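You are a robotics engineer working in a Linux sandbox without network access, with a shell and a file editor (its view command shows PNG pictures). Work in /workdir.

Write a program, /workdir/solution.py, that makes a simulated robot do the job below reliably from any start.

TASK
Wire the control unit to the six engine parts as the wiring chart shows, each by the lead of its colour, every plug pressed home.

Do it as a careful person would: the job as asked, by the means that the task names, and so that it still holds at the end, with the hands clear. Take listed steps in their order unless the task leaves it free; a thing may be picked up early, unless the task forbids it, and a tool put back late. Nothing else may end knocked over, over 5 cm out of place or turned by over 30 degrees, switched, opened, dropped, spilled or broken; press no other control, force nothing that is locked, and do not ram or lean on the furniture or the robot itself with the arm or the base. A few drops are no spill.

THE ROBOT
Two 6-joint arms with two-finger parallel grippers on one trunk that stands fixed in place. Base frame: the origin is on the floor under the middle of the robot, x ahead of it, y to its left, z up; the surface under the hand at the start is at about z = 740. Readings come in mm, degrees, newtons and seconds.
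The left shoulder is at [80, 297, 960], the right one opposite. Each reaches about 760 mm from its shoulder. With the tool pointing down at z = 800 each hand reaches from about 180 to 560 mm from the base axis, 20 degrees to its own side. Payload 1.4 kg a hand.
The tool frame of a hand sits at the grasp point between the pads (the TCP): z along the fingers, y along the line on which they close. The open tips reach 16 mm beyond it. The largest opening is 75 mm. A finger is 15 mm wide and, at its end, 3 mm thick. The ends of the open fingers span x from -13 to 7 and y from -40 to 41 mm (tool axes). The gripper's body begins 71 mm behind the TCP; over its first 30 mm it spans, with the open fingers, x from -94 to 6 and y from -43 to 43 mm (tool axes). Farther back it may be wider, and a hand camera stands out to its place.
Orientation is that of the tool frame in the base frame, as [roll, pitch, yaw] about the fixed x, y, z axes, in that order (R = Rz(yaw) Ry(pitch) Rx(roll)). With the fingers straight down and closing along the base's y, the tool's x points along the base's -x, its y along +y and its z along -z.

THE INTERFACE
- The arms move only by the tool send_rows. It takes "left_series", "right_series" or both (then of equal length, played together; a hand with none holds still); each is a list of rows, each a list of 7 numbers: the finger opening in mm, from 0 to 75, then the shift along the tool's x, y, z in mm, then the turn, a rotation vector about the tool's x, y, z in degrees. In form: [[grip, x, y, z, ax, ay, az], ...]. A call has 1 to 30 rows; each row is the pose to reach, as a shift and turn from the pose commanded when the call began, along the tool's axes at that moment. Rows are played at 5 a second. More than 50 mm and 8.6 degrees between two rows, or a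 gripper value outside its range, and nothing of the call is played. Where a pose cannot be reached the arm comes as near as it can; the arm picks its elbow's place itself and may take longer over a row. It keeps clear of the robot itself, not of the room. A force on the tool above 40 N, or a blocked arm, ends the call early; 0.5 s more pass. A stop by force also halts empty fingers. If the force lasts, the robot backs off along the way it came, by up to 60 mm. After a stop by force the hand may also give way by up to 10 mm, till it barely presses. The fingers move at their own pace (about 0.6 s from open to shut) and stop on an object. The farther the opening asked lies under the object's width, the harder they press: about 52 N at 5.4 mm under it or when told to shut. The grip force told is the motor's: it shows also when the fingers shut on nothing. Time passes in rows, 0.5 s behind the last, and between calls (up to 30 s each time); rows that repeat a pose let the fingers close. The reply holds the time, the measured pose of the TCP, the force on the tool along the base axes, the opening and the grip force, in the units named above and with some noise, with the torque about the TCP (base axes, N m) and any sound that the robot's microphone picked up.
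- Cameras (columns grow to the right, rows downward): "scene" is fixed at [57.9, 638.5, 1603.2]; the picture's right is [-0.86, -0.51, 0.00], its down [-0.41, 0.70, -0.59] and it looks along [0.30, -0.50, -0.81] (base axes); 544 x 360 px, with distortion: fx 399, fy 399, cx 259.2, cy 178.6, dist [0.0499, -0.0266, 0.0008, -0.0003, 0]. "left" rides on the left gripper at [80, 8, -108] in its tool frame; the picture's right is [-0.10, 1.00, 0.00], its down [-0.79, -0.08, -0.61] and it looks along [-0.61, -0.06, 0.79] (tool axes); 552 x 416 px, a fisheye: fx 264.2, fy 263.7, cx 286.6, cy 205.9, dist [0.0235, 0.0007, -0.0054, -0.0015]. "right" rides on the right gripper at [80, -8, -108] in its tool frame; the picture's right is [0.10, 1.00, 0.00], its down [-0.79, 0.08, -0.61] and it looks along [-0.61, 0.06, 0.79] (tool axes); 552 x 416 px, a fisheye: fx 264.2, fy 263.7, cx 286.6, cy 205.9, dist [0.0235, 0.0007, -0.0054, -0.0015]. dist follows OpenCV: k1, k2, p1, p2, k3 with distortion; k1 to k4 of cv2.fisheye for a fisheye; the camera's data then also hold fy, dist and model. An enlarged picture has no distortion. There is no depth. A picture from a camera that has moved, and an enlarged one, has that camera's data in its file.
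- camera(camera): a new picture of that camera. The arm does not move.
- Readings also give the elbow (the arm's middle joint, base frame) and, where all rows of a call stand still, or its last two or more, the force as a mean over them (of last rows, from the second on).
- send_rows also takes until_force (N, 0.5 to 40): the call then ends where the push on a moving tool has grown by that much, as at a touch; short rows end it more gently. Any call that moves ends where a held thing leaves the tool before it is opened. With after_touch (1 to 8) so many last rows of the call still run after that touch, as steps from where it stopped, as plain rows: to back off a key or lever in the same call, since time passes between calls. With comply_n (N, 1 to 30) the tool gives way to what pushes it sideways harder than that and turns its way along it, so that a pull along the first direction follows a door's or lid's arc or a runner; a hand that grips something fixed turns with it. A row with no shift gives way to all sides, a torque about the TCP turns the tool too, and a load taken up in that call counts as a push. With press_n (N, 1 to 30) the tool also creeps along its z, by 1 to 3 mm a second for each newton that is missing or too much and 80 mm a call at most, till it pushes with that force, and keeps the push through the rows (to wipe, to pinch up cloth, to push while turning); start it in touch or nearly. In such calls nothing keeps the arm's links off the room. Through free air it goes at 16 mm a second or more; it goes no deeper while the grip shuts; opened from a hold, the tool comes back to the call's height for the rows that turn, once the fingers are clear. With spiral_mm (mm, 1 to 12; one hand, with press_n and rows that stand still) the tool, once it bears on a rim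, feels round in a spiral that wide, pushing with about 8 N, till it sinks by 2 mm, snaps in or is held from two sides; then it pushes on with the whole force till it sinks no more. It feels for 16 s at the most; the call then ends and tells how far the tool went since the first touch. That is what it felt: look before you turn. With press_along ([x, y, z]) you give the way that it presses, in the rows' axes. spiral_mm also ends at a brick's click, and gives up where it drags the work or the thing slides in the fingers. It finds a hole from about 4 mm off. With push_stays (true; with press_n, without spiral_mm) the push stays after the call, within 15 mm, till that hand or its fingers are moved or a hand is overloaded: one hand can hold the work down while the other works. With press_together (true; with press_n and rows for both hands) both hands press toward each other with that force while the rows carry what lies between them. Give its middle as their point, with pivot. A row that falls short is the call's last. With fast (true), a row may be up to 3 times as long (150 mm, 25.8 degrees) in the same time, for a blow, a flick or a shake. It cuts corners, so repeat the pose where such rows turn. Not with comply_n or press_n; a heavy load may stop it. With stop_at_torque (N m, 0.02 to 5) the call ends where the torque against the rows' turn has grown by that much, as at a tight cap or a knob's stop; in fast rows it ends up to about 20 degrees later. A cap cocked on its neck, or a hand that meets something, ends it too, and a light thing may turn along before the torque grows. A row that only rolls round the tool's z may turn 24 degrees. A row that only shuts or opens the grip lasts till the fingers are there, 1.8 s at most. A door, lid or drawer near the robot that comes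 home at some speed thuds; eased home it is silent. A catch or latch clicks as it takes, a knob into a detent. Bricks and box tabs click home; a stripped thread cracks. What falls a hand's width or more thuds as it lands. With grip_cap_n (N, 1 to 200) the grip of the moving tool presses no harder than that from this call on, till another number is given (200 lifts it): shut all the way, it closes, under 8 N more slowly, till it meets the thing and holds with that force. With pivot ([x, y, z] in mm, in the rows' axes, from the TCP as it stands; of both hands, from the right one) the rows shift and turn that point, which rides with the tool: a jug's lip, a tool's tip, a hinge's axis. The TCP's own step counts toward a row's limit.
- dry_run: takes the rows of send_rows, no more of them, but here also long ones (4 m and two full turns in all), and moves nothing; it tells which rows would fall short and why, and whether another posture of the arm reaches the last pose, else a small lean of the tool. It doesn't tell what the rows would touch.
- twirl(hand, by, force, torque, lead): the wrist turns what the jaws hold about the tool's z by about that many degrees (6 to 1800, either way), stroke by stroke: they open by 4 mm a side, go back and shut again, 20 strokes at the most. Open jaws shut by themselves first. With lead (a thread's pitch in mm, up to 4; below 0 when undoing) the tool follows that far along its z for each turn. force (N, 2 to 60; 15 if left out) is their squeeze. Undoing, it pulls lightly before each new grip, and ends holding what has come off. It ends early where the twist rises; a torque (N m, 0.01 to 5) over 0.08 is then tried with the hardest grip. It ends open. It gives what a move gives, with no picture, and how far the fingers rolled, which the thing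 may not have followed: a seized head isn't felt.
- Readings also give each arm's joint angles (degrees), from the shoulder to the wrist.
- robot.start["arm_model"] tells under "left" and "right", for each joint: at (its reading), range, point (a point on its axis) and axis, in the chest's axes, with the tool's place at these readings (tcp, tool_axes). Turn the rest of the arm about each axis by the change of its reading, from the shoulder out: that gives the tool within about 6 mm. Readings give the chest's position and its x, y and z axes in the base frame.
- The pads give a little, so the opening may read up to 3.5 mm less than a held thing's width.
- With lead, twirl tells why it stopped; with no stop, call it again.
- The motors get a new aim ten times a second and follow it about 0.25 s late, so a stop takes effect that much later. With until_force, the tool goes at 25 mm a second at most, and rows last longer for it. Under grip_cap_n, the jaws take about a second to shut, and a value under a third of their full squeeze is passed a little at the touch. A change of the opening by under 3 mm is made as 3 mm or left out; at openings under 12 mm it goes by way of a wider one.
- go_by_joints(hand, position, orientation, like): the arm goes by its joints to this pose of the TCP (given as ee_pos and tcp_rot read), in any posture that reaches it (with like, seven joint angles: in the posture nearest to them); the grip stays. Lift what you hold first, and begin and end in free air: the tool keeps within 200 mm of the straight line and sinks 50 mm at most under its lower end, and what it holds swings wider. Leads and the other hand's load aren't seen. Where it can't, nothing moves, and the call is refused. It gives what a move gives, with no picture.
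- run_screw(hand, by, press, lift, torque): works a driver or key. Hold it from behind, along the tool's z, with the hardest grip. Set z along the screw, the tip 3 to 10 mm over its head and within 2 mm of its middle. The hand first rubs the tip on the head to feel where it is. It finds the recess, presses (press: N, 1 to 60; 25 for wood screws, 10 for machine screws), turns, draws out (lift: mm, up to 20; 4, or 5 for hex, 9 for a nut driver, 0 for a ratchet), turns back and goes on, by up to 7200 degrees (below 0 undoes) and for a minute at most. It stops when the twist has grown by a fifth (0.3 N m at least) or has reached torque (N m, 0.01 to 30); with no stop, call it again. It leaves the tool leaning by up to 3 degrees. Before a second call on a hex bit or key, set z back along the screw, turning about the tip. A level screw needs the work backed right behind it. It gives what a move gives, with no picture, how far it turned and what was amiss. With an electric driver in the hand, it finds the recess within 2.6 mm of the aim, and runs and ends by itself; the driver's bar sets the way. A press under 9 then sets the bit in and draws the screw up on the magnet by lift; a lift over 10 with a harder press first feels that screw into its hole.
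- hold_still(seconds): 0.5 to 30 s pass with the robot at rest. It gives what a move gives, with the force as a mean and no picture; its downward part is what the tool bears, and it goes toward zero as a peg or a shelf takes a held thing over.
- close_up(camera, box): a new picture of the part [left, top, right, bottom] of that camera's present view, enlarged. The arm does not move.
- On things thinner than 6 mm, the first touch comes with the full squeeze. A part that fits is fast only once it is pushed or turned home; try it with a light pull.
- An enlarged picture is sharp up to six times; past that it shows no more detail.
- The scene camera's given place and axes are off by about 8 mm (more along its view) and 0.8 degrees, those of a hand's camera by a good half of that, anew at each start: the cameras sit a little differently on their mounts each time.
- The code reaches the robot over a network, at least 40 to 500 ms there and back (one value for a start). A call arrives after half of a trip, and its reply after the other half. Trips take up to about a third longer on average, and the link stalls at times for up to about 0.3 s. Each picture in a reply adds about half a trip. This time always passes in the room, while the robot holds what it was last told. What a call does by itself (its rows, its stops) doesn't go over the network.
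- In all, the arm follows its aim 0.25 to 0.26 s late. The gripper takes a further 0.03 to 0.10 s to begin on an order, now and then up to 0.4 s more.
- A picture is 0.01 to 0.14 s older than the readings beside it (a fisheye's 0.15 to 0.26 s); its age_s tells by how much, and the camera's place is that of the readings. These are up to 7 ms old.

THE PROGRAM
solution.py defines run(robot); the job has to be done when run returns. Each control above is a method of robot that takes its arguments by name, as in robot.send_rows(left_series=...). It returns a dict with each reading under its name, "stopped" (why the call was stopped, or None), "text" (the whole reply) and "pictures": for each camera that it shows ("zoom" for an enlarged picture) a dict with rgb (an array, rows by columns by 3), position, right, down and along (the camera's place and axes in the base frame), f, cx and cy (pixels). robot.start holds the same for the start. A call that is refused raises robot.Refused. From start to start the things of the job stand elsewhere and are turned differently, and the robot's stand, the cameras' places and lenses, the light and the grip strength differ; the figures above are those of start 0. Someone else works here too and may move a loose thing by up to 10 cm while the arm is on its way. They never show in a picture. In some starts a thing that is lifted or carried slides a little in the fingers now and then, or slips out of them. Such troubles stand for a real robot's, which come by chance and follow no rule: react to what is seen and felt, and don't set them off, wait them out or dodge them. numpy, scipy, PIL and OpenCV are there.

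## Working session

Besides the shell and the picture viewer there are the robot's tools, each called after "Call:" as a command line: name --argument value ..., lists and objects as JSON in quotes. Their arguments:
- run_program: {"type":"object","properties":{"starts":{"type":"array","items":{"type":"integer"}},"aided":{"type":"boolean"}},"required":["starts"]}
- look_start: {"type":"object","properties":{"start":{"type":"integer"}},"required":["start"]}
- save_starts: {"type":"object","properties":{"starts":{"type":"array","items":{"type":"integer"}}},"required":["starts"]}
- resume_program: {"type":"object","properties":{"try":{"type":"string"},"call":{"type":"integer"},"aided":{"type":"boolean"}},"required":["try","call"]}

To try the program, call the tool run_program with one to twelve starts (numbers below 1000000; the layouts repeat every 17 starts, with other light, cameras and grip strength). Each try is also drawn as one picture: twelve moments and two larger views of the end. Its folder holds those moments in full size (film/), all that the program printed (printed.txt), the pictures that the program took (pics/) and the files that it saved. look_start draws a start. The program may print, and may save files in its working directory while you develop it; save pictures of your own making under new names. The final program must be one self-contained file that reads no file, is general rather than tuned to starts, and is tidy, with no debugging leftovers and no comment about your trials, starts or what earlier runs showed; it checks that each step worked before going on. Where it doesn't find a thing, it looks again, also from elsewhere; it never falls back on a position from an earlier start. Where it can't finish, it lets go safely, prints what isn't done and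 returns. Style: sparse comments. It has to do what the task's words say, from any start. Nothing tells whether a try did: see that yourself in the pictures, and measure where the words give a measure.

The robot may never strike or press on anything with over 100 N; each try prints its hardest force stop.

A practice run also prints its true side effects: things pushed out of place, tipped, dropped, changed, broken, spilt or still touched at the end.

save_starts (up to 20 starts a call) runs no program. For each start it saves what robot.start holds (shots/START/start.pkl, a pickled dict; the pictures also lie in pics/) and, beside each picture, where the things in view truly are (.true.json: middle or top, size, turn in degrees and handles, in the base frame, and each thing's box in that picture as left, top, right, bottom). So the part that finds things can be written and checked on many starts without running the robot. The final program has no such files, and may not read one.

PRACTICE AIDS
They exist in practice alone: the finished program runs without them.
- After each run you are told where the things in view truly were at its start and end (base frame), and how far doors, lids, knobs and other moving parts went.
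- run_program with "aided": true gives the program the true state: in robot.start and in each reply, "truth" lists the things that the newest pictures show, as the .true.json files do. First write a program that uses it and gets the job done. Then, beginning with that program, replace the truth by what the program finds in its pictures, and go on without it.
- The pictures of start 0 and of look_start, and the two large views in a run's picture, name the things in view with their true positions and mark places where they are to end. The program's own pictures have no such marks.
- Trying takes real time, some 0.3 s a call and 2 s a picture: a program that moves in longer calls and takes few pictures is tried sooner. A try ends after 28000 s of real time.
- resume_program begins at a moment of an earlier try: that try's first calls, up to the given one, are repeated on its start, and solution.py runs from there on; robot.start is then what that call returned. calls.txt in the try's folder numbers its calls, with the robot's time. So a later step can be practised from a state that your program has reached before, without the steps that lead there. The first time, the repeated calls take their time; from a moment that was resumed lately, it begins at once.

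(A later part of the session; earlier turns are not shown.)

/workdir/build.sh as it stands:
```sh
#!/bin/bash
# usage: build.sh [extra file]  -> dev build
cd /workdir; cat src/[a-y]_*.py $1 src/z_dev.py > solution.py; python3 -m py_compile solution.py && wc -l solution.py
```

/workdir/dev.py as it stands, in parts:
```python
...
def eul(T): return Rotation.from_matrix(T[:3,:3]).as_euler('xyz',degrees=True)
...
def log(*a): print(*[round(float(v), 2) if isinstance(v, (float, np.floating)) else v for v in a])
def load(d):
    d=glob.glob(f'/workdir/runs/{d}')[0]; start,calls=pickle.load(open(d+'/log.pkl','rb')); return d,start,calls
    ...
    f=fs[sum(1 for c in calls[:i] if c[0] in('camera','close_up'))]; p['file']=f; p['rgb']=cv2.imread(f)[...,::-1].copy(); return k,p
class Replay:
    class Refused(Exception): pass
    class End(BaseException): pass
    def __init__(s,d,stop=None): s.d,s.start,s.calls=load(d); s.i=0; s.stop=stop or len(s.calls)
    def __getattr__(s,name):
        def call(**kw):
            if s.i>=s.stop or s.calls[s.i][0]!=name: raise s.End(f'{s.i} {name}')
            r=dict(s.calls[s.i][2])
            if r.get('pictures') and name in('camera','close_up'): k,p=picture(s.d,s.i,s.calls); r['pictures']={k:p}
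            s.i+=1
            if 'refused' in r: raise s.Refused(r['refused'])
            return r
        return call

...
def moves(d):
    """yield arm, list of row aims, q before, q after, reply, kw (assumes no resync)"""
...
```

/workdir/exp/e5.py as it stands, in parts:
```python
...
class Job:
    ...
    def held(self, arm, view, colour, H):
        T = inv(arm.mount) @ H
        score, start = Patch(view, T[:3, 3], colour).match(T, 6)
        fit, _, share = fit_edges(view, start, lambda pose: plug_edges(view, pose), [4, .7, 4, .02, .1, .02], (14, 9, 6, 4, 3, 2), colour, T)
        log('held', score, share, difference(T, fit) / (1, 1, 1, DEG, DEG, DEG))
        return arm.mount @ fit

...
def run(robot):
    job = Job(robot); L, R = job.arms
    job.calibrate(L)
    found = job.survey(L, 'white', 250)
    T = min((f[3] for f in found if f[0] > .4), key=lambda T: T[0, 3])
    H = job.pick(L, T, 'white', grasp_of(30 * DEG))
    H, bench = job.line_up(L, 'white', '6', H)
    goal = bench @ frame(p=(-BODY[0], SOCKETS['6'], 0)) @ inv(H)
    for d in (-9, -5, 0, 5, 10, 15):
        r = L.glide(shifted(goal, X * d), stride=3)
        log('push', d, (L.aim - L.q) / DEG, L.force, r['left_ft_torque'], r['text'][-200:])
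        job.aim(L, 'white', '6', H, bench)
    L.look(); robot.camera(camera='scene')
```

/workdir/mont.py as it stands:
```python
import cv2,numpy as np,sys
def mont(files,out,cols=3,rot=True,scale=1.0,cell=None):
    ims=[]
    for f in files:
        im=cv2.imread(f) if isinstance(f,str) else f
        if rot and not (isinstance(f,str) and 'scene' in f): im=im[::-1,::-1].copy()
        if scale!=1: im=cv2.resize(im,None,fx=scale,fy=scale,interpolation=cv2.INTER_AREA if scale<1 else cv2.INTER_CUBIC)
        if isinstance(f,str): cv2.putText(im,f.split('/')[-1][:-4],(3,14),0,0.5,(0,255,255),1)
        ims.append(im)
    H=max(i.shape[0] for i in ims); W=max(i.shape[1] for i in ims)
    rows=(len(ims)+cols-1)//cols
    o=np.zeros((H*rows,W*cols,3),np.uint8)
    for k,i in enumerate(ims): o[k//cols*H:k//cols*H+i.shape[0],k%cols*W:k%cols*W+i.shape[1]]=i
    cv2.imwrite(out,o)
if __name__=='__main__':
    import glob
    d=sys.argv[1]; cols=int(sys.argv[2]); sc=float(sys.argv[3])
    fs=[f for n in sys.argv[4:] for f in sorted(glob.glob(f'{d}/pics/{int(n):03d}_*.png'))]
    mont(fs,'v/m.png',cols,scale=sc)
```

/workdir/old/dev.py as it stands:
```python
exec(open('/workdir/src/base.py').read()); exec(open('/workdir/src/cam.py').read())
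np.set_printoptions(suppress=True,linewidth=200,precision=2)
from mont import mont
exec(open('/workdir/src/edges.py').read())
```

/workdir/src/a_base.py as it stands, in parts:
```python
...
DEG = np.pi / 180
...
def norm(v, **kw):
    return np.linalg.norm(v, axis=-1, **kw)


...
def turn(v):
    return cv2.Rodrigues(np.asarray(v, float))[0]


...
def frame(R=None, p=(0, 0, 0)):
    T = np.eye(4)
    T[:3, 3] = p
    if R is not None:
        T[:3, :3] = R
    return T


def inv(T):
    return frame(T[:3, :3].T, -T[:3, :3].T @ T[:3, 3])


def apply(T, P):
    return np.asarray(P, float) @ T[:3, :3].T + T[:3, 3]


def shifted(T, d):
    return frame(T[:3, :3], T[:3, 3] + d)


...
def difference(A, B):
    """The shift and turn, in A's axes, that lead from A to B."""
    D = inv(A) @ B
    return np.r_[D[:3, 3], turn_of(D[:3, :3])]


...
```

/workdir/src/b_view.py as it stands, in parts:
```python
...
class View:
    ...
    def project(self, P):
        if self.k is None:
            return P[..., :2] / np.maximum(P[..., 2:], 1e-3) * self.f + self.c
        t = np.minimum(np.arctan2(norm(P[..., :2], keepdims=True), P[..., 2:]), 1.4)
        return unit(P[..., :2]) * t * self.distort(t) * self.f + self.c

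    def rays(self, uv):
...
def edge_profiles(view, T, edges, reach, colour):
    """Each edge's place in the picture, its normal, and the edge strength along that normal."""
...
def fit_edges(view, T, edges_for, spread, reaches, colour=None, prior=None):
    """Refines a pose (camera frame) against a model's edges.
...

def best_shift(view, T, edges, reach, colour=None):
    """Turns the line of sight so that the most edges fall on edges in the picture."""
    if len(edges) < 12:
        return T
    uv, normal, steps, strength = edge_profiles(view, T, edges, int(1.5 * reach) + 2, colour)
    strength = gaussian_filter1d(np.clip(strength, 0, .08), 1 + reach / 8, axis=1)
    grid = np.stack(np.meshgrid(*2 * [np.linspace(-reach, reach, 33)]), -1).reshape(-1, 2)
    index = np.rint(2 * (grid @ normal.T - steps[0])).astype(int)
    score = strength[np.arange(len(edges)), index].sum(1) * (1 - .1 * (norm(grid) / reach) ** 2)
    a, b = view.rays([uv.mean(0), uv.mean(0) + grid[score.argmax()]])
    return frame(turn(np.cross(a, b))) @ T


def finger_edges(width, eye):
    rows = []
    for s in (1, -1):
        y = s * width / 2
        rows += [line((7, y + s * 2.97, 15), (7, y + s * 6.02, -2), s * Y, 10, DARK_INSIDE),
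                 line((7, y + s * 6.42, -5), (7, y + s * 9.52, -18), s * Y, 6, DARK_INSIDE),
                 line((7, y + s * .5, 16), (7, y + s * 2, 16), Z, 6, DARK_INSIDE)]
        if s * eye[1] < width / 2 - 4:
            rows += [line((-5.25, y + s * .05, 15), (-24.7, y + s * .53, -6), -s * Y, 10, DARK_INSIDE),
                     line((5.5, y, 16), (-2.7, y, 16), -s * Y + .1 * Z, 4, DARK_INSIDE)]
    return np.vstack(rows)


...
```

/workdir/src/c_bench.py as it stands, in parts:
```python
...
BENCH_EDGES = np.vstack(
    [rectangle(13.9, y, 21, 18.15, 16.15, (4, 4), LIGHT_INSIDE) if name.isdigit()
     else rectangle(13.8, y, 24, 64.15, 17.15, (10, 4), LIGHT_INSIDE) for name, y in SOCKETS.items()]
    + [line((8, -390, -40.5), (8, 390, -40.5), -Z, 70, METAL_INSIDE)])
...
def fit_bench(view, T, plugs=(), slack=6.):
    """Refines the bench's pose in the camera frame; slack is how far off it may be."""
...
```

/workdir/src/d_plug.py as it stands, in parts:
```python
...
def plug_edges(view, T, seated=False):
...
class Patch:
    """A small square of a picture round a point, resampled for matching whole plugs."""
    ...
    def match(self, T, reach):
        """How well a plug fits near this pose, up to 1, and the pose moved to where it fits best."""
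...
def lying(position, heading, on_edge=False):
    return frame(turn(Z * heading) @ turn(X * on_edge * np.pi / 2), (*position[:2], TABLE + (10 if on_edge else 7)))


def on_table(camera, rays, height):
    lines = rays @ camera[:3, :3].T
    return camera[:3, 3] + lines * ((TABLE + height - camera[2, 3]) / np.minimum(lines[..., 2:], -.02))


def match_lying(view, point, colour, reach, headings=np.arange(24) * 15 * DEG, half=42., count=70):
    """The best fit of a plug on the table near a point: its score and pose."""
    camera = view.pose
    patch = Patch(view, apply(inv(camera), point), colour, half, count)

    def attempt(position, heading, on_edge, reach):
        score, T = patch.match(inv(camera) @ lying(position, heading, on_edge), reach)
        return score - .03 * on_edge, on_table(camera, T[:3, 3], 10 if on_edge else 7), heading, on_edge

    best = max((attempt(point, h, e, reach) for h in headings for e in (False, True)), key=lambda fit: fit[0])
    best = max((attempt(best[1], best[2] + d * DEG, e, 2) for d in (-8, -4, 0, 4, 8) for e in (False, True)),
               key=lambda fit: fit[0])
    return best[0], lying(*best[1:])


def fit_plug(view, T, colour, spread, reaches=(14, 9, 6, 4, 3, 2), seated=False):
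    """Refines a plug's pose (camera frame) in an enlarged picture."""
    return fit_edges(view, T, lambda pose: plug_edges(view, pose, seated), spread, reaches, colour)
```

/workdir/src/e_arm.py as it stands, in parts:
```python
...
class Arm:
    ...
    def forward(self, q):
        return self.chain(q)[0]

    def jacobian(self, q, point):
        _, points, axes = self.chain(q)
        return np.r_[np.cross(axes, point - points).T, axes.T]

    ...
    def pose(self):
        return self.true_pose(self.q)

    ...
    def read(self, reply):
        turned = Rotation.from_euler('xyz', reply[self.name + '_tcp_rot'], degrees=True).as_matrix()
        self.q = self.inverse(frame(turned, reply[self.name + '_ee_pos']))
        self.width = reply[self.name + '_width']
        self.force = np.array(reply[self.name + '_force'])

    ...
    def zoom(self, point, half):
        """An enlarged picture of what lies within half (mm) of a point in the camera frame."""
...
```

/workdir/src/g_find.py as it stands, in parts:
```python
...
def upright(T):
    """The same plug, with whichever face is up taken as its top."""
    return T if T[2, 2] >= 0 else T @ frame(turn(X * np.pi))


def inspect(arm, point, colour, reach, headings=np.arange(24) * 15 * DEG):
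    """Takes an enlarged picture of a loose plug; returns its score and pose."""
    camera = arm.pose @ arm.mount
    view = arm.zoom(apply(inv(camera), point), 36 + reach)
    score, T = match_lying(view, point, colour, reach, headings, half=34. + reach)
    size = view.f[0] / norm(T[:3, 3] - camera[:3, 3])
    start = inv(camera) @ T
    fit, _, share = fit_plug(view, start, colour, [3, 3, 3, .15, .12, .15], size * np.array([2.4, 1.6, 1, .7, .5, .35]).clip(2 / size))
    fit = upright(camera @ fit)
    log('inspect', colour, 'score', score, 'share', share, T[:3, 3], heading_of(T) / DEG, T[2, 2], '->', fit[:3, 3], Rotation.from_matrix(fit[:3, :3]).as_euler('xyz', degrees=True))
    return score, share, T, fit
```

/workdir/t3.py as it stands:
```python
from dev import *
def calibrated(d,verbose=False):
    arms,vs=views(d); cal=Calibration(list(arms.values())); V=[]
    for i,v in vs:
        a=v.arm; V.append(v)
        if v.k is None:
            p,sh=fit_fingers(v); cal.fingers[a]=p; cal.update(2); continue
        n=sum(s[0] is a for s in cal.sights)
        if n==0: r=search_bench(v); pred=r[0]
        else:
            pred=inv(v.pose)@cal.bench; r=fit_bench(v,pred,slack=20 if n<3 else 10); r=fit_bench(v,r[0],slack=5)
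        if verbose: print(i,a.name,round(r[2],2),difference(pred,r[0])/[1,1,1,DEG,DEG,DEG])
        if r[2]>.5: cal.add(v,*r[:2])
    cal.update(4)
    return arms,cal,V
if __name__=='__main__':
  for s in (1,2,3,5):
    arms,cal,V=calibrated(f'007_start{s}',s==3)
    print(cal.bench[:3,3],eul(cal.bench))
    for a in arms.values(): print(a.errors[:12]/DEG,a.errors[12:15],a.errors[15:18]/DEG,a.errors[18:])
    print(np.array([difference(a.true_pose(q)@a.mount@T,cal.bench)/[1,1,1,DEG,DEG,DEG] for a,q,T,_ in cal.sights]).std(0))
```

```bash
cd /workdir; cat runs/011_start0/out.txt
```

```text
[6] sight 0.69 [ 0.45 -0.65  2.19 -0.58 -1.01 -0.35]
[8] sight 0.72 [-0.29  0.89 -0.24  0.14  0.74  0.3 ]
[10] sight 0.68 [ 0.54  0.44  0.98 -0.36  0.19 -0.6 ]
[12] sight 0.63 [-1.22  1.61  0.96  0.02 -0.67  0.15]
[14] blobs white [(np.float32(0.9747686), array([426., 308., 747.])), (np.float32(0.97001), array([382., 298., 747.])), (np.float32(0.8163474), array([492., 458., 747.])), (np.float32(0.78744906), array([494., 554., 747.])), (np.float32(0.61385745), array([ 490., -158.,  747.])), (np.float32(0.5987361), array([ 488., -124.,  747.])), (np.float32(0.55651027), array([490.,  14., 747.])), (np.float32(0.5102528), array([490., -72., 747.])), (np.float32(0.49469772), array([490., 332., 747.])), (np.float32(0.48380357), array([490., 314., 747.])), (np.float32(0.46984848), array([490., 386., 747.])), (np.float32(0.43137866), array([416., 344., 747.])), (np.float32(0.4310357), array([378., 492., 747.])), (np.float32(0.41856036), array([398., 402., 747.])), (np.float32(0.4155487), array([492., 272., 747.])), (np.float32(0.4142142), array([386., 458., 747.])), (np.float32(0.40960953), array([372., 332., 747.])), (np.float32(0.40907064), array([364., 358., 747.])), (np.float32(0.39789316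), array([338., 444., 747.])), (np.float32(0.3657556), array([326., 480., 747.]))]
[15] inspect white score 0.69 share 0.98 [426.06 309.33 747.  ] -79.0 1.0 -> [427.64 310.06 745.01] [ -6.76   0.   -75.74]
[16] inspect white score 0.74 share 0.77 [380.47 297.96 750.  ] -75.0 0.0 -> [381.29 298.11 749.2 ] [ 78.35  -0.01 -75.29]
[17] inspect white score -0.05 share 0.09 [495.57 447.62 747.  ] 45.0 1.0 -> [495.49 446.8  746.4 ] [-0.52 -1.09 43.46]
Traceback (most recent call last):
  File "solution.py", line 1074, in run
    _run(_REC)
    ~~~~^^^^^^
  File "solution.py", line 1034, in run
    H = job.pick(L, T, 'white', grasp_of(30 * DEG))
  File "solution.py", line 989, in pick
    self.travel(arm, shifted(T @ G, Z * 45), 34)
    ~~~~~~~~~~~^^^^^^^^^^^^^^^^^^^^^^^^^^^^^^^^^
  File "solution.py", line 951, in travel
    raise Trouble(f'the {arm.name} arm cannot reach that far')
<run_path>.Trouble: the left arm cannot reach that far
[17] cpu 6.06
```

```bash
cd /workdir; cat > src/z_dev.py <<'E'
# ---- development wrapper
import pickle, traceback, glob, os, time as _time
_OUT = None
def _r(v):
    if isinstance(v, (float, np.floating)): return round(float(v), 2)
    if isinstance(v, (list, tuple)): return '(' + ' '.join(str(_r(x)) for x in v) + ')'
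    return v
def log(*a):
    if _OUT is not None:
        with np.printoptions(suppress=True, precision=2, linewidth=200):
            print(f'[{len(_REC.calls)}]', *[_r(v) for v in a], file=_OUT, flush=True)

def _strip(r):
    r = dict(r)
    r['pictures'] = {k: {a: b for a, b in p.items() if a != 'rgb'} for k, p in r.get('pictures', {}).items()}
    return r

def _load(d):
    start, calls = pickle.load(open(d + '/log.pkl', 'rb'))
    fs = sorted((f for f in glob.glob(d + '/pics/*.png') if '/000_' not in f), key=lambda f: int(f.split('/')[-1].split('_')[0]))
    todo = [p for c in calls if c[0] in ('camera', 'close_up') for p in c[2].get('pictures', {}).values() if 'file' not in p]
    for p, f in zip(todo, fs[len(fs) - len(todo):]): p['file'] = f
    return start, calls

class Recorder:
    def __init__(s, robot, start, past):
        s.robot, s.start, s.Refused, s.calls, s.past = robot, start, robot.Refused, [], past
    def __getattr__(s, name):
        def call(**kw):
            if len(s.calls) < len(s.past):
                c = s.past[len(s.calls)]
                assert c[0] == name, f'replay differs at {len(s.calls)}: {name} for {c[0]}'
                for k in ('left_series', 'right_series'):
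                    if k in kw or k in c[1]:
                        d = np.abs(np.subtract(kw[k][-1], c[1][k][-1])).max()
                        if d > .05: log('REPLAY DIFFERS', d)
                s.calls.append(c); r = dict(c[2])
                if 'refused' in r: raise s.Refused(r['refused'])
                r['pictures'] = {k: dict(p, rgb=cv2.imread(p['file'])[..., ::-1].copy()) for k, p in r['pictures'].items() if 'file' in p}
                return r
            try:
                r = getattr(s.robot, name)(**kw)
            except s.Refused as e:
                s.calls.append((name, kw, {'refused': str(e)})); raise
            s.calls.append((name, kw, _strip(r)))
            return r
        return call

_run = run
def run(robot):
    global _OUT, _REC
    start, past = robot.start, []
    if robot.start['time_s'] > 0:
        d, n = open('/workdir/resume.txt').read().split()
        start, past = _load('/workdir/runs/' + d); past = past[:int(n)]
    _OUT = open('out.txt', 'w'); _REC = Recorder(robot, start, past)
    t = _time.process_time()
    try:
        _run(_REC)
    except Exception:
        print(traceback.format_exc()[-400:]); traceback.print_exc(file=_OUT)
    finally:
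        log('cpu', _time.process_time() - t)
        pickle.dump((start, _REC.calls), open('log.pkl', 'wb')); _OUT.close()
E
python3 - <<'E'
s=open('/workdir/dev.py').read()
a=s.index("def load(d):"); b=s.index("class Replay")
s=s[:a]+'''_z=open('/workdir/src/z_dev.py').read(); exec(_z[_z.index('def _load'):_z.index('class Recorder')]); exec(_z[_z.index('def _r('):_z.index('def log')])
def log(*a): print(*[_r(v) for v in a])
def load(d):
    d=glob.glob(f'/workdir/runs/{d}')[0]; return (d,*_load(d))
def picture(d,i,calls):
    (k,p),=calls[i][2]['pictures'].items(); p=dict(p); p['rgb']=cv2.imread(p['file'])[...,::-1].copy(); return k,p
'''+s[b:]
open('/workdir/dev.py','w').write(s)
s=open('/workdir/src/d_plug.py').read()
a=s.index("def match_lying"); b=s.index("def fit_plug")
s=s[:a]+'''def match_lying(view, point, colour, reach):
    """The best fits of a plug near a point, lying flat and lying on edge: their scores and poses."""
    camera = view.pose
    patch = Patch(view, apply(inv(camera), point), colour, 34. + reach)
    fits = []
    for on_edge in (False, True):
        def attempt(position, heading, reach):
            score, T = patch.match(inv(camera) @ lying(position, heading, on_edge), reach)
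            return score, on_table(camera, T[:3, 3], 10 if on_edge else 7), heading

        best = max((attempt(point, heading * DEG, reach) for heading in range(0, 360, 15)), key=lambda fit: fit[0])
        best = max((attempt(best[1], best[2] + d * DEG, 2) for d in (-8, -4, 0, 4, 8)), key=lambda fit: fit[0])
        fits.append((best[0], lying(*best[1:], on_edge)))
    return fits


'''+s[b:]
open('/workdir/src/d_plug.py','w').write(s)
s=open('/workdir/src/g_find.py').read()
a=s.index("def inspect")
s=s[:a]+'''def inspect(arm, point, colour, reach):
    """Takes an enlarged picture of a loose plug; returns how well it fits, and its pose."""
    camera = arm.pose @ arm.mount
    view = arm.zoom(apply(inv(camera), point), 36 + reach)
    size = view.f[0] / norm(point - camera[:3, 3])
    reaches = np.maximum(size * np.array([2.4, 1.6, 1, .7, .5, .35]), 2)
    fits = []
    for score, T in match_lying(view, point, colour, reach):
        fit, _, share = fit_plug(view, inv(camera) @ T, colour, [3, 3, 3, .01, .02, .1], reaches)
        fits.append((score, share, fit))
    score, share, fit = max(fits, key=lambda fit: fit[0] + fit[1])
    log('inspect', colour, [(f[0], f[1]) for f in fits], (camera @ fit)[:3, 3], Rotation.from_matrix((camera @ fit)[:3, :3]).as_euler('xyz', degrees=True))
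    return score, share, None, upright(camera @ fit)


'''
open('/workdir/src/g_find.py','w').write(s)
E
./build.sh exp/e5.py; echo "011_start0 14" > resume.txt
```

```text
1108 solution.py
```

Call:
resume_program --try "runs/011_start0" --call 14

```text
start 0: the program ran to its end; ended at 85 s after 34 calls; force stops 0; side effects: ec white lead a is still touched; picture: runs/012_start0/film.png
truly, at the start (base frame, mm): blue lead middle [372.0, -159.0, 743.0]; blue plug middle [356.0, -31.0, 747.0], turned -3.0 degrees; blue plug middle [402.0, -33.0, 747.0], turned -3.0 degrees; red lead middle [444.0, 46.0, 743.0]; red plug middle [372.0, 155.0, 747.0], turned 23.0 degrees; red plug middle [414.0, 173.0, 747.0], turned 23.0 degrees; yellow lead middle [289.0, -153.0, 743.0]; yellow plug middle [265.0, -25.0, 747.0], turned 0.0 degrees; yellow plug middle [311.0, -25.0, 747.0], turned 0.0 degrees; green lead middle [248.0, 459.0, 743.0]; green plug middle [246.0, 329.0, 747.0], turned -171.0 degrees; green plug middle [291.0, 336.0, 747.0], turned -171.0 degrees; orange lead middle [279.0, 235.0, 743.0]; orange plug middle [258.0, 128.0, 747.0], turned 170.0 degrees; orange plug middle [304.0, 120.0, 747.0], turned 170.0 degrees; white lead middle [377.0, 429.0, 743.0]
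truly, at the end (base frame, mm): blue lead middle [372.0, -159.0, 743.0]; blue plug middle [356.0, -31.0, 747.0], turned -3.0 degrees; blue plug middle [402.0, -33.0, 747.0], turned -3.0 degrees; red lead middle [444.0, 46.0, 743.0]; red plug middle [372.0, 155.0, 747.0], turned 23.0 degrees; red plug middle [414.0, 173.0, 747.0], turned 23.0 degrees; yellow lead middle [289.0, -153.0, 743.0]; yellow plug middle [265.0, -25.0, 747.0], turned 0.0 degrees; yellow plug middle [311.0, -25.0, 747.0], turned 0.0 degrees; green lead middle [248.0, 459.0, 743.0]; green plug middle [246.0, 329.0, 747.0], turned -171.0 degrees; green plug middle [291.0, 336.0, 747.0], turned -171.0 degrees; orange lead middle [279.0, 235.0, 743.0]; orange plug middle [258.0, 128.0, 747.0], turned 170.0 degrees; orange plug middle [304.0, 120.0, 747.0], turned 170.0 degrees; white lead middle [355.0, 149.0, 758.0]
```

```bash
cd /workdir; ls runs; cat runs/012*/out.txt | cut -c1-260; ls runs/012*/pics | grep png | tr '\n' ' '
```

```text
002_start1
003_start0
005_start0
005_start16
006_start0
007_start1
007_start11
007_start2
007_start3
007_start5
007_start8
008_start3
009_start3
010_start3
011_start0
012_start0
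[6] sight 0.69 [ 0.45 -0.65  2.19 -0.58 -1.01 -0.35]
[8] sight 0.72 [-0.29  0.89 -0.24  0.14  0.74  0.3 ]
[10] sight 0.68 [ 0.54  0.44  0.98 -0.36  0.19 -0.6 ]
[12] sight 0.63 [-1.22  1.61  0.96  0.02 -0.67  0.15]
[14] blobs white ((0.97 [426. 308. 747.]) (0.97 [382. 298. 747.]) (0.82 [492. 458. 747.]) (0.79 [494. 554. 747.]) (0.61 [ 490. -158.  747.]) (0.6 [ 488. -124.  747.]) (0.56 [490.  14. 747.]) (0.51 [490. -72. 747.]) (0.49 [490. 332. 747.]) (0.48 [490. 314. 747.
[15] inspect white ((0.71 0.81) (0.73 0.75)) [428.13 310.16 745.45] [ -0.02  -0.02 -75.61]
[16] inspect white ((0.71 0.99) (0.75 0.53)) [385.22 298.98 743.97] [ -0.03   0.53 -75.22]
[17] inspect white ((-0.08 0.09) (-0.13 0.1)) [495.77 447.06 746.62] [-0.01  0.03 43.76]
[19] inspect white ((0.59 0.84) (0.35 0.25)) [386.91 300.75 743.34] [ -0.07  -0.3  -75.27]
[21] inspect white ((0.51 0.49) (0.3 0.26)) [386.1  307.49 746.66] [ -0.04  -0.06 -75.46]
[22] down [ 0.87 -2.7   0.23  0.31  0.09 -0.28] [-2.78 -0.07 -0.64] [-1.   0.2  1.4]
[23] grip 18.9 51.6 [ 0.4 -0.5  1.5]
[25] held 0.24 0.52 [ 0.51  0.08  0.98 -0.16  1.78 -0.02]
[27] sight 0.79 [-0.09 -1.43  0.42 -0.01  0.93 -0.2 ]
[28] held 0.51 0.54 [ 0.2   0.05 -0.02  0.02  0.09 -0.23]
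[28] bench 0.91 [ 0.1  -0.67  0.85  0.01 -0.01  0.02]
[28] nose [-46.13   0.75  -0.75   0.14   0.31  -0.25] [-0.3  0.5  1.3]
[30] held 0.56 0.46 [ 1.32 -0.05 -0.55 -0.01 -0.62 -0.03]
[30] bench 0.89 [ 0.77  1.95 -0.02 -0.03  0.14  0.03]
[30] nose [-25.74  -2.11   0.62   0.15  -0.31  -0.08] [-3.8  2.5  0.5]
[32] held 0.51 0.56 [ 0.01 -0.06 -0.01 -0.08  0.37 -0.05]
[32] bench 0.86 [ 0.64  0.29 -0.25 -0.02  0.05  0.08]
[32] nose [-13.17  -0.22   0.63   0.     0.15  -0.09] [-2.2  2.5 -0.5]
[34] held 0.55 0.51 [-0.59 -0.02  0.42  0.   -0.6  -0.22]
[34] bench 0.89 [ 0.02  0.12 -0.16 -0.07  0.11  0.09]
[34] nose [-5.48 -0.23  1.98  0.1  -0.35 -0.36] [-5.   3.3  1.5]
[35] push -9 [ 0.63  1.52 -1.23 -0.24  0.34  0.19] [-5.4  2.3  2.2] (-0.05 -0.14 0.04) _elbow: [68.1, -304.9, 1223.9]
left joints allow a turn about the tool's z of: [150.0, -80.0]
chest position: [-0.2, -0.1, 959.7]
chest axes: [[1.0, 0.0, 0.0001], [0.0, 1.0, 0.0], [-0.0001, 0.0, 1.0]]
[36] held 0.54 0.53 [-0.27 -0.04  0.11 -0.07 -0.   -0.13]
[36] bench 0.84 [-0.28  0.37  0.17 -0.02  0.14  0.09]
[36] nose [-4.48 -0.58  2.15  0.21  0.44 -0.69] [-5.4  2.3  2.2]
[37] push -5 [ 0.74  1.55 -0.78 -2.41  0.01  0.01] [-8.6  3.1  4.3] (-0.03 -0.2 0.04) _elbow: [68.1, -304.9, 1223.9]
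left joints allow a turn about the tool's z of: [150.0, -80.0]
chest position: [-0.2, -0.1, 959.7]
chest axes: [[1.0, 0.0, 0.0002], [0.0, 1.0, 0.0], [-0.0002, 0.0, 1.0]]
[38] held 0.53 0.5 [-0.29 -0.03  0.15 -0.01  0.1  -0.18]
[38] bench 0.85 [ 0.03  0.31  0.16 -0.04  0.14  0.07]
[38] nose [-3.75 -0.89  2.13  0.64  1.43 -1.15] [-8.6  3.1  4.3]
[39] push 0 [ 1.07  1.74 -0.62 -3.75 -0.67  0.07] [-7.6  3.   4.9] (-0.06 -0.16 0.01) _elbow: [68.1, -304.9, 1223.9]
left joints allow a turn about the tool's z of: [150.0, -80.0]
chest position: [-0.3, -0.1, 959.7]
chest axes: [[1.0, 0.0, 0.0002], [0.0, 1.0, 0.0], [-0.0002, 0.0, 1.0]]
[40] held 0.53 0.5 [-0.35 -0.05  0.17 -0.06  0.08 -0.16]
[40] bench 0.85 [ 0.2   0.6  -0.08 -0.07  0.07  0.11]
[40] nose [-3.6  -0.77  2.23  1.31  2.19 -1.32] [-7.6  3.   4.9]
[41] push 5 [ 1.36  2.16 -0.87 -4.61 -0.88 -0.06] [-10.7   3.2   6.2] (-0.05 -0.19 0.05) _elbow: [68.1, -304.9, 1223.9]
left joints allow a turn about the tool's z of: [150.0, -80.0]
chest position: [-0.3, -0.1, 959.7]
chest axes: [[1.0, 0.0, 0.0002], [0.0, 1.0, 0.0], [-0.0002, 0.0, 1.0]]
[42] held 0.53 0.48 [-0.58 -0.04  0.3  -0.09  0.3  -0.19]
[42] bench 0.85 [ 0.4   0.61 -0.15 -0.05  0.09  0.11]
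[42] nose [-3.34 -0.42  2.35  1.58  3.08 -1.71] [-10.7   3.2   6.2]
[43] push 10 [ 1.56  2.41 -0.68 -6.07 -1.27 -0.04] [-6.9  0.1  8.5] (0.03 -0.2 0.04) _elbow: [68.1, -304.9, 1223.9]
left joints allow a turn about the tool's z of: [150.0, -90.0]
chest position: [-0.4, -0.1, 959.7]
chest axes: [[1.0, 0.0, 0.0003], [0.0, 1.0, 0.0], [-0.0003, 0.0, 1.0]]
[44] held 0.52 0.46 [ 0.98 -0.08 -0.48 -0.06 -0.75  0.08]
[44] bench 0.86 [ 1.11  0.83  0.12 -0.14  0.03  0.15]
[44] nose [-1.57 -0.28  2.04  1.83  3.02 -1.69] [-6.9  0.1  8.5]
[45] push 15 [ 1.8   2.68 -0.63 -7.3  -1.68  0.09] [-14.3   2.9   9.4] (-0.03 -0.28 0.03) _elbow: [68.1, -304.9, 1223.9]
left joints allow a turn about the tool's z of: [150.0, -90.0]
chest position: [-0.4, -0.1, 959.7]
chest axes: [[1.0, 0.0, 0.0004], [0.0, 1.0, 0.0], [-0.0004, 0.0, 1.0]]
[46] held 0.51 0.64 [ 3.49  0.5  -1.56 -0.19 -1.9  -0.15]
[46] bench 0.84 [ 1.06  0.95 -0.11 -0.11  0.04  0.13]
[46] nose [ 1.24  0.16  1.17  1.81  2.87 -2.1 ] [-14.3   2.9   9.4]
[48] cpu 9.22
020_left.png 021_zoom.png 023_zoom.png 024_zoom.png 027_zoom.png 029_zoom.png 034_zoom.png 037_left.png 038_zoom.png 040_zoom.png 043_zoom.png 045_zoom.png 047_zoom.png 050_zoom.png 052_zoom.png 054_zoom.png 057_zoom.png 060_zoom.png 061_left.png 062_scene.png 
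```

```bash
cd /workdir; python3 mont.py runs/012_start0 4 .7 23 27 29 34 37 38 40 45 47 54 60 61
```

```text
(no output)
```

View /workdir/v/m.png

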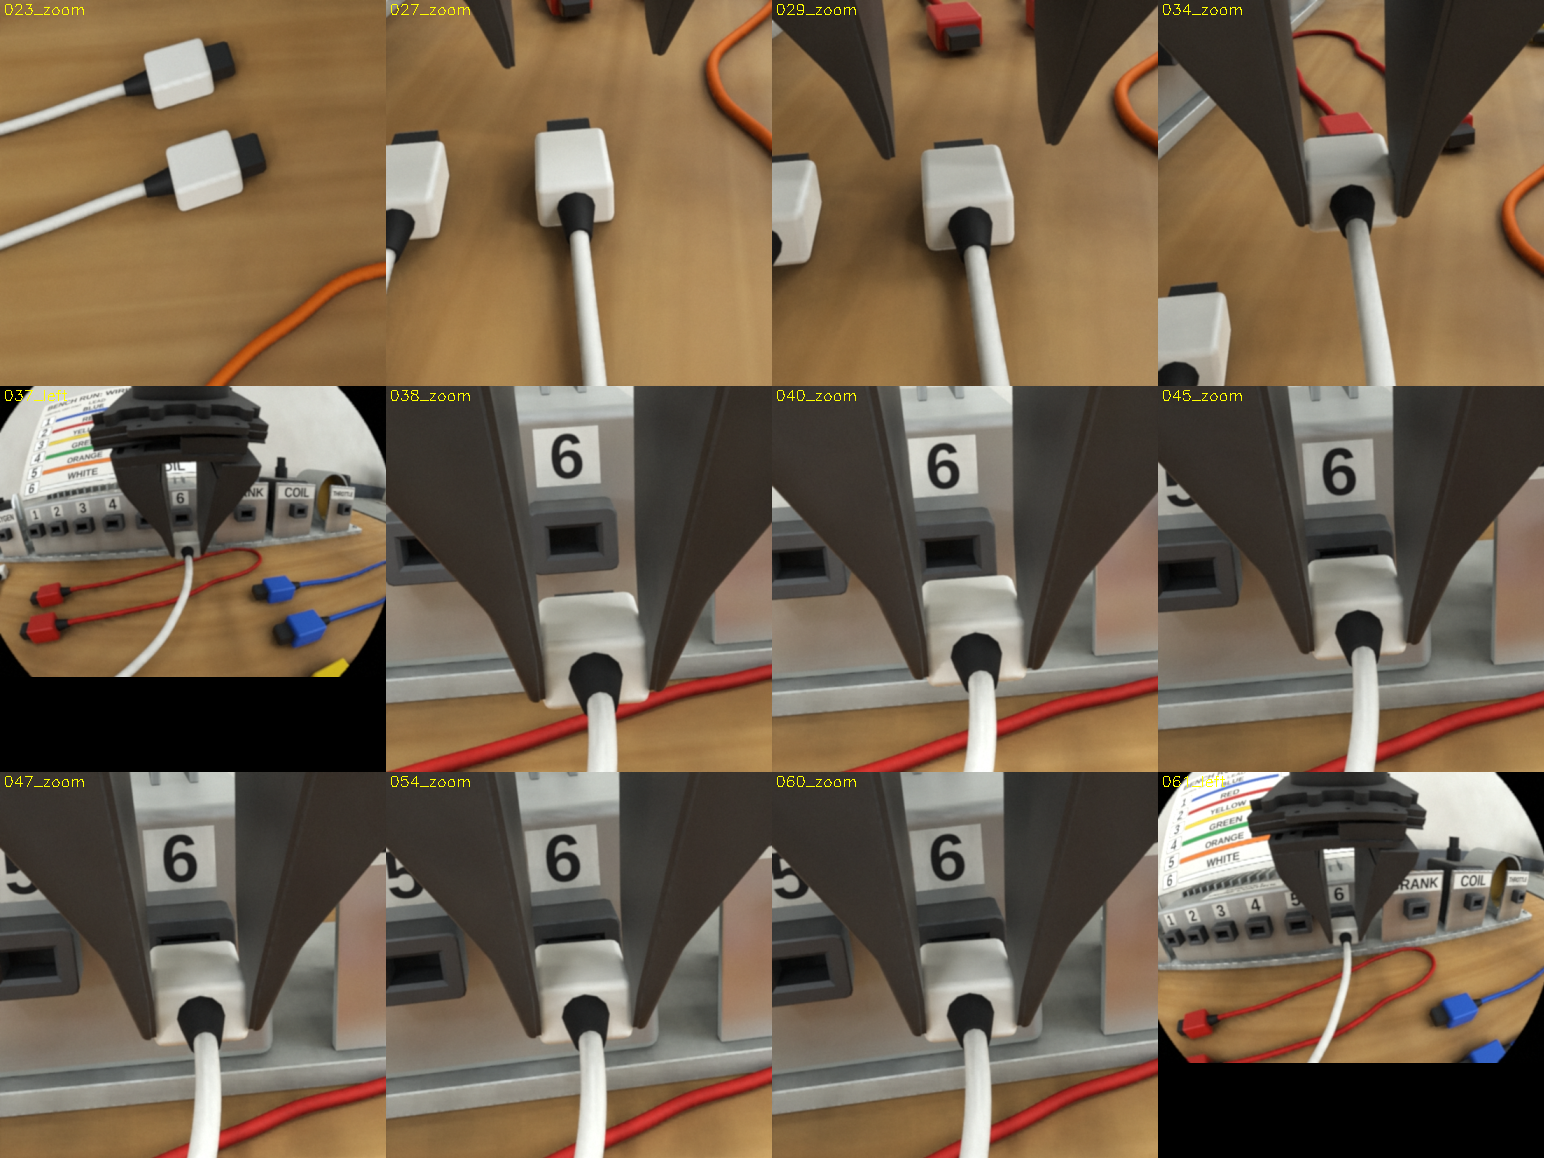

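View /workdir/runs/012_start0/film.png

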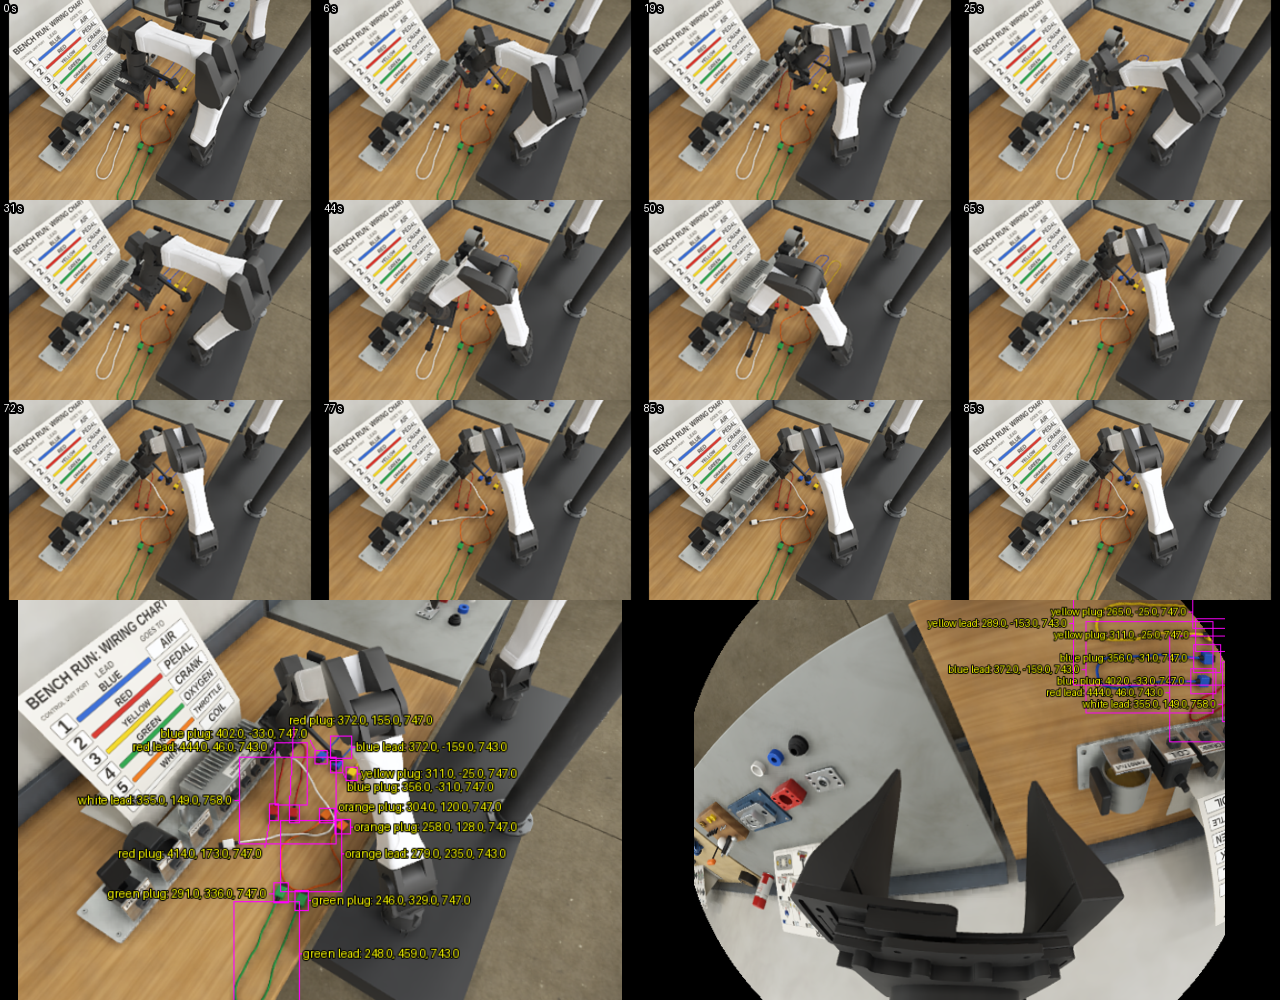

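```bash
cd /workdir; cat >> dev.py <<'E'
def replay(d,stop,extra=None,hook=None):
    """runs the program on a recorded try up to a call; returns nothing, use hooks"""
    g=globals()
    if extra: exec(compile(open(extra).read(),extra,'exec'),g)
    if hook: hook(g)
    rb=Replay(d,stop); g['RB']=rb
    try: g['run'](rb)
    except Replay.End as e: pass
def show_fit(view,T,edges,colour,reach=4,crop=None,scale=1):
    im=np.clip(view.rgb[...,::-1],0,255).astype(np.uint8)
    im=cv2.resize(im,None,fx=scale,fy=scale,interpolation=cv2.INTER_CUBIC)
    if len(edges):
      uv,n,steps,st=edge_profiles(view,T,edges,reach,colour)
      for u,nn,s in zip(uv,n,st):
        u=(u+.5)*scale-.5
        cv2.circle(im,(int(u[0]*16),int(u[1]*16)),22,(0,255,0) if s.max()>.02 and abs(steps[s.argmax()])<1.5 else (0,0,255),-1,cv2.LINE_AA,4)
    if crop is not None:
        c=((view.project(apply(T,edges[:,:3]).mean(0))+.5)*scale).astype(int); im=np.pad(im,((crop,crop),(crop,crop),(0,0)))[c[1]:c[1]+2*crop,c[0]:c[0]+2*crop]
    return im
E
cat > t11.py <<'E'
import dev; from dev import *
ims=[]
def hook(g):
    old=g['fit_edges']
    def fe(view,T,ef,spread,reaches,colour=None,prior=None):
        r=old(view,T,ef,spread,reaches,colour,prior)
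        if colour and g['RB'].i in(19,21,25,28,34,46) and r[2]>.4: ims.append(show_fit(view,r[0],ef(r[0]),colour,crop=250,scale=2))
        return r
    g['fit_edges']=fe; g['log']=lambda *a:0
replay('012_start0',48,'exp/e5.py',hook)
mont(ims,'v/m.png',3)
for i,a,aims,q0,q1,r,kw in moves('012_start0'):
    if i>30:
        J=a.jacobian(q1,a.forward(q1)[:3,3]); w=np.r_[np.array(r['left_force'])/1000,r['left_ft_torque']]
        print(i,(a.aim-q1)/DEG,-J.T@w,-J.T@w/(a.aim-q1))
E
python3 t11.py
```

```text
32 [ 0.3   0.78 -0.38 -0.2   0.34  0.3 ] [-0.11 -0.14 -1.6  -1.13  0.17 -0.05] [-21.02 -10.24 239.68 327.93  29.06  -9.68]
34 [ 0.63  1.52 -1.23 -0.24  0.34  0.19] [ 0.44  0.22 -1.31 -1.04 -0.04 -0.04] [ 40.07   8.17  60.82 252.65  -6.32 -11.93]
36 [ 0.74  1.55 -0.78 -2.41  0.01  0.01] [ 0.94  0.72 -1.77 -1.6  -0.11 -0.08] [  72.92   26.67  130.16   38.13 -438.06 -368.39]
38 [ 1.07  1.74 -0.62 -3.75 -0.67  0.07] [ 0.75  1.12 -1.29 -1.41 -0.07 -0.09] [ 40.2   37.01 119.37  21.46   6.22 -80.48]
40 [ 1.36  2.16 -0.87 -4.61 -0.88 -0.06] [ 1.42  1.32 -1.84 -1.95 -0.25 -0.07] [ 59.91  34.96 121.41  24.28  16.29  68.48]
42 [ 1.56  2.41 -0.68 -6.07 -1.27 -0.04] [ 1.69  3.12  0.5  -0.75 -0.23  0.01] [ 62.25  74.07 -42.26   7.07  10.54 -19.94]
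44 [ 1.8   2.68 -0.63 -7.3  -1.68  0.09] [ 2.48  2.42 -1.84 -2.46 -0.5  -0.08] [ 78.95  51.65 166.3   19.3   16.95 -52.89]
```

View /workdir/v/m.png

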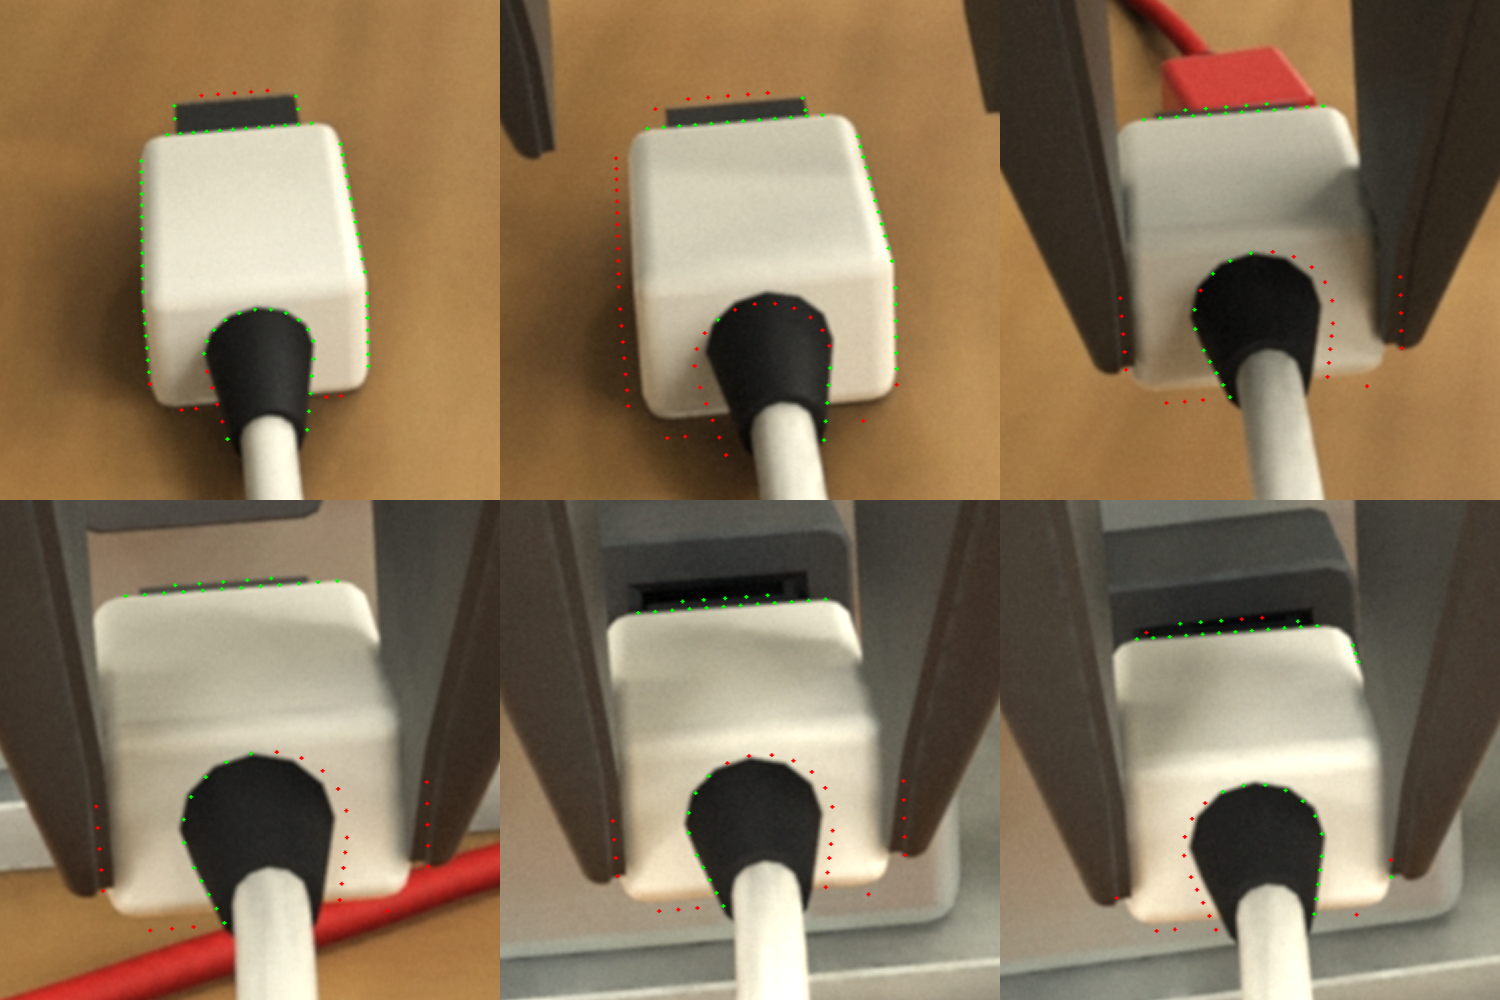

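```bash
cd /workdir; python3 - <<'E'
s=open('src/b_view.py').read()
a=s.index("def best_shift"); b=s.index("def finger_edges")
s=s[:a]+'''def best_shift(view, T, edges, reach, colour=None, depths=(0,)):
    """Moves a model across and along the line of sight so that the most edges fall on edges in the picture."""
    if len(edges) < 12:
        return T
    middle = apply(T, edges[:, :3]).mean(0)
    centre, scales = view.project(middle), -np.array(depths) / (norm(middle) + depths)
    growth = np.abs(scales).max() * norm(view.project(apply(T, edges[:, :3])) - centre).max()
    uv, normal, steps, strength = edge_profiles(view, T, edges, int(1.5 * reach + growth) + 2, colour)
    strength = gaussian_filter1d(np.clip(strength, 0, .08), 1 + reach / 8, axis=1)
    grid = np.stack(np.meshgrid(*2 * [np.linspace(-reach, reach, 33)]), -1).reshape(-1, 2)
    offsets = grid @ normal.T + scales[:, None, None] * np.sum((uv - centre) * normal, 1)
    score = strength[np.arange(len(edges)), np.rint(2 * (offsets - steps[0])).astype(int)].sum(-1)
    depth, shift = np.unravel_index((score * (1 - .1 * (norm(grid) / reach) ** 2)).argmax(), score.shape)
    a, b = view.rays([centre, centre + grid[shift]])
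    return frame(turn(np.cross(a, b))) @ shifted(T, a * depths[depth])


'''+s[b:]
open('src/b_view.py','w').write(s)
s=open('src/d_plug.py').read()
a=s.index("def fit_plug")
s=s[:a]+'''def fit_plug(view, T, colour, spread, slack=2., prior=None, seated=False):
    """Refines a plug's pose (camera frame) in an enlarged picture; returns it and the share of edges that fit."""
    def edges_for(pose):
        return plug_edges(view, pose, seated)

    size = view.f[0] / norm(T[:3, 3])
    start = best_shift(view, T, edges_for(T), slack * size, colour, np.linspace(-4, 4, 9) * slack)
    reaches = np.maximum(size * np.array([1.4, 1, .7, .5, .35, .35]), 2)
    fit, _, share = fit_edges(view, frame(T[:3, :3], start[:3, 3]), edges_for, spread, reaches, colour, T if prior is None else prior)
    return fit, share


'''
open('src/d_plug.py','w').write(s)
E
cat > t12.py <<'E'
from t3 import *
import dev
for x,z in ((8,-40.5),(10,-42),(10,-43),(12,-44),(12,-45),(14,-46),(6,-39),(4,-37.5)):
  dev.BENCH_EDGES[-70:,0]=x; dev.BENCH_EDGES[-70:,2]=z; R=[];S=[]
  for s in (1,3):
    if (s,) not in globals().setdefault('C',{}): C[(s,)]=calibrated(f'007_start{s}')
    arms,cal,V=C[(s,)]
    for v in V:
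        if v.k is None: continue
        T=inv(v.pose)@cal.bench; F,_,sh=fit_bench(v,T,slack=4); R.append(difference(T,F)[4]/DEG); S.append(sh)
  print(x,z,np.mean(R).round(2),np.std(R).round(2),np.mean(S).round(3),np.array(R[:8]))
E
python3 t12.py
cat > t11.py <<'E'
import dev; from dev import *
ims=[]
def hook(g):
    old=g['match_lying']
    def ml(view,p,c,reach):
        r=old(view,p,c,reach); cam=view.pose
        if r[0][0]>.4:
            F,sh=fit_plug(view,inv(cam)@r[0][1],c,[8,8,8,.01,.01,.1],2.5); print(g['RB'].i,sh,(cam@F)[:3,3],eul(cam@F)); ims.append(show_fit(view,F,plug_edges(view,F),c,crop=250,scale=2))
        return r
    g['match_lying']=ml; g['log']=lambda *a:0
s=open('src/g_find.py').read().replace("fit, _, share = fit_plug(view, inv(camera) @ T, colour, [3, 3, 3, .01, .02, .1], reaches)","fit, share = fit_plug(view, inv(camera) @ T, colour, [6, 6, 6, .01, .02, .1])")
s=s.replace("""    size = view.f[0] / norm(point - camera[:3, 3])
    reaches = np.maximum(size * np.array([2.4, 1.6, 1, .7, .5, .35]), 2)
""","")
open('src/g_find.py','w').write(s); exec(s,vars(dev))
replay('012_start0',22,'exp/e5.py',hook)
mont(ims,'v/m.png',4,scale=.75)
E
python3 t11.py
```

```text
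8 -40.5 0.14 0.23 0.777 [ 0.05 -0.08  0.09  0.38  0.29 -0.29  0.34 -0.06]
10 -42 0.14 0.22 0.777 [ 0.05 -0.08  0.09  0.35  0.29 -0.3   0.34 -0.06]
10 -43 0.08 0.17 0.774 [ 0.05 -0.08  0.09  0.31  0.16 -0.3   0.34 -0.06]
12 -44 0.11 0.2 0.777 [ 0.06 -0.08  0.09  0.31  0.26 -0.31  0.35 -0.06]
12 -45 0.07 0.17 0.772 [ 0.06 -0.08  0.09  0.19 -0.01 -0.3   0.38 -0.06]
14 -46 0.08 0.18 0.774 [ 0.05 -0.08  0.09  0.25  0.18 -0.3   0.41 -0.06]
6 -39 0.14 0.22 0.776 [ 0.05 -0.08  0.08  0.4   0.26 -0.31  0.34 -0.06]
4 -37.5 0.15 0.2 0.774 [ 0.05 -0.08  0.08  0.38  0.24 -0.29  0.33 -0.06]
15 1.0 [430.28 310.65 742.35] [ -0.07  -0.03 -75.78]
16 1.0 [385.94 299.09 742.8 ] [ -0.01   0.22 -75.12]
19 0.8321462273597717 [386.99 300.37 743.04] [ -0.09  -0.25 -74.95]
21 0.8395061492919922 [386.97 300.63 742.78] [ -0.07  -0.29 -75.12]
```

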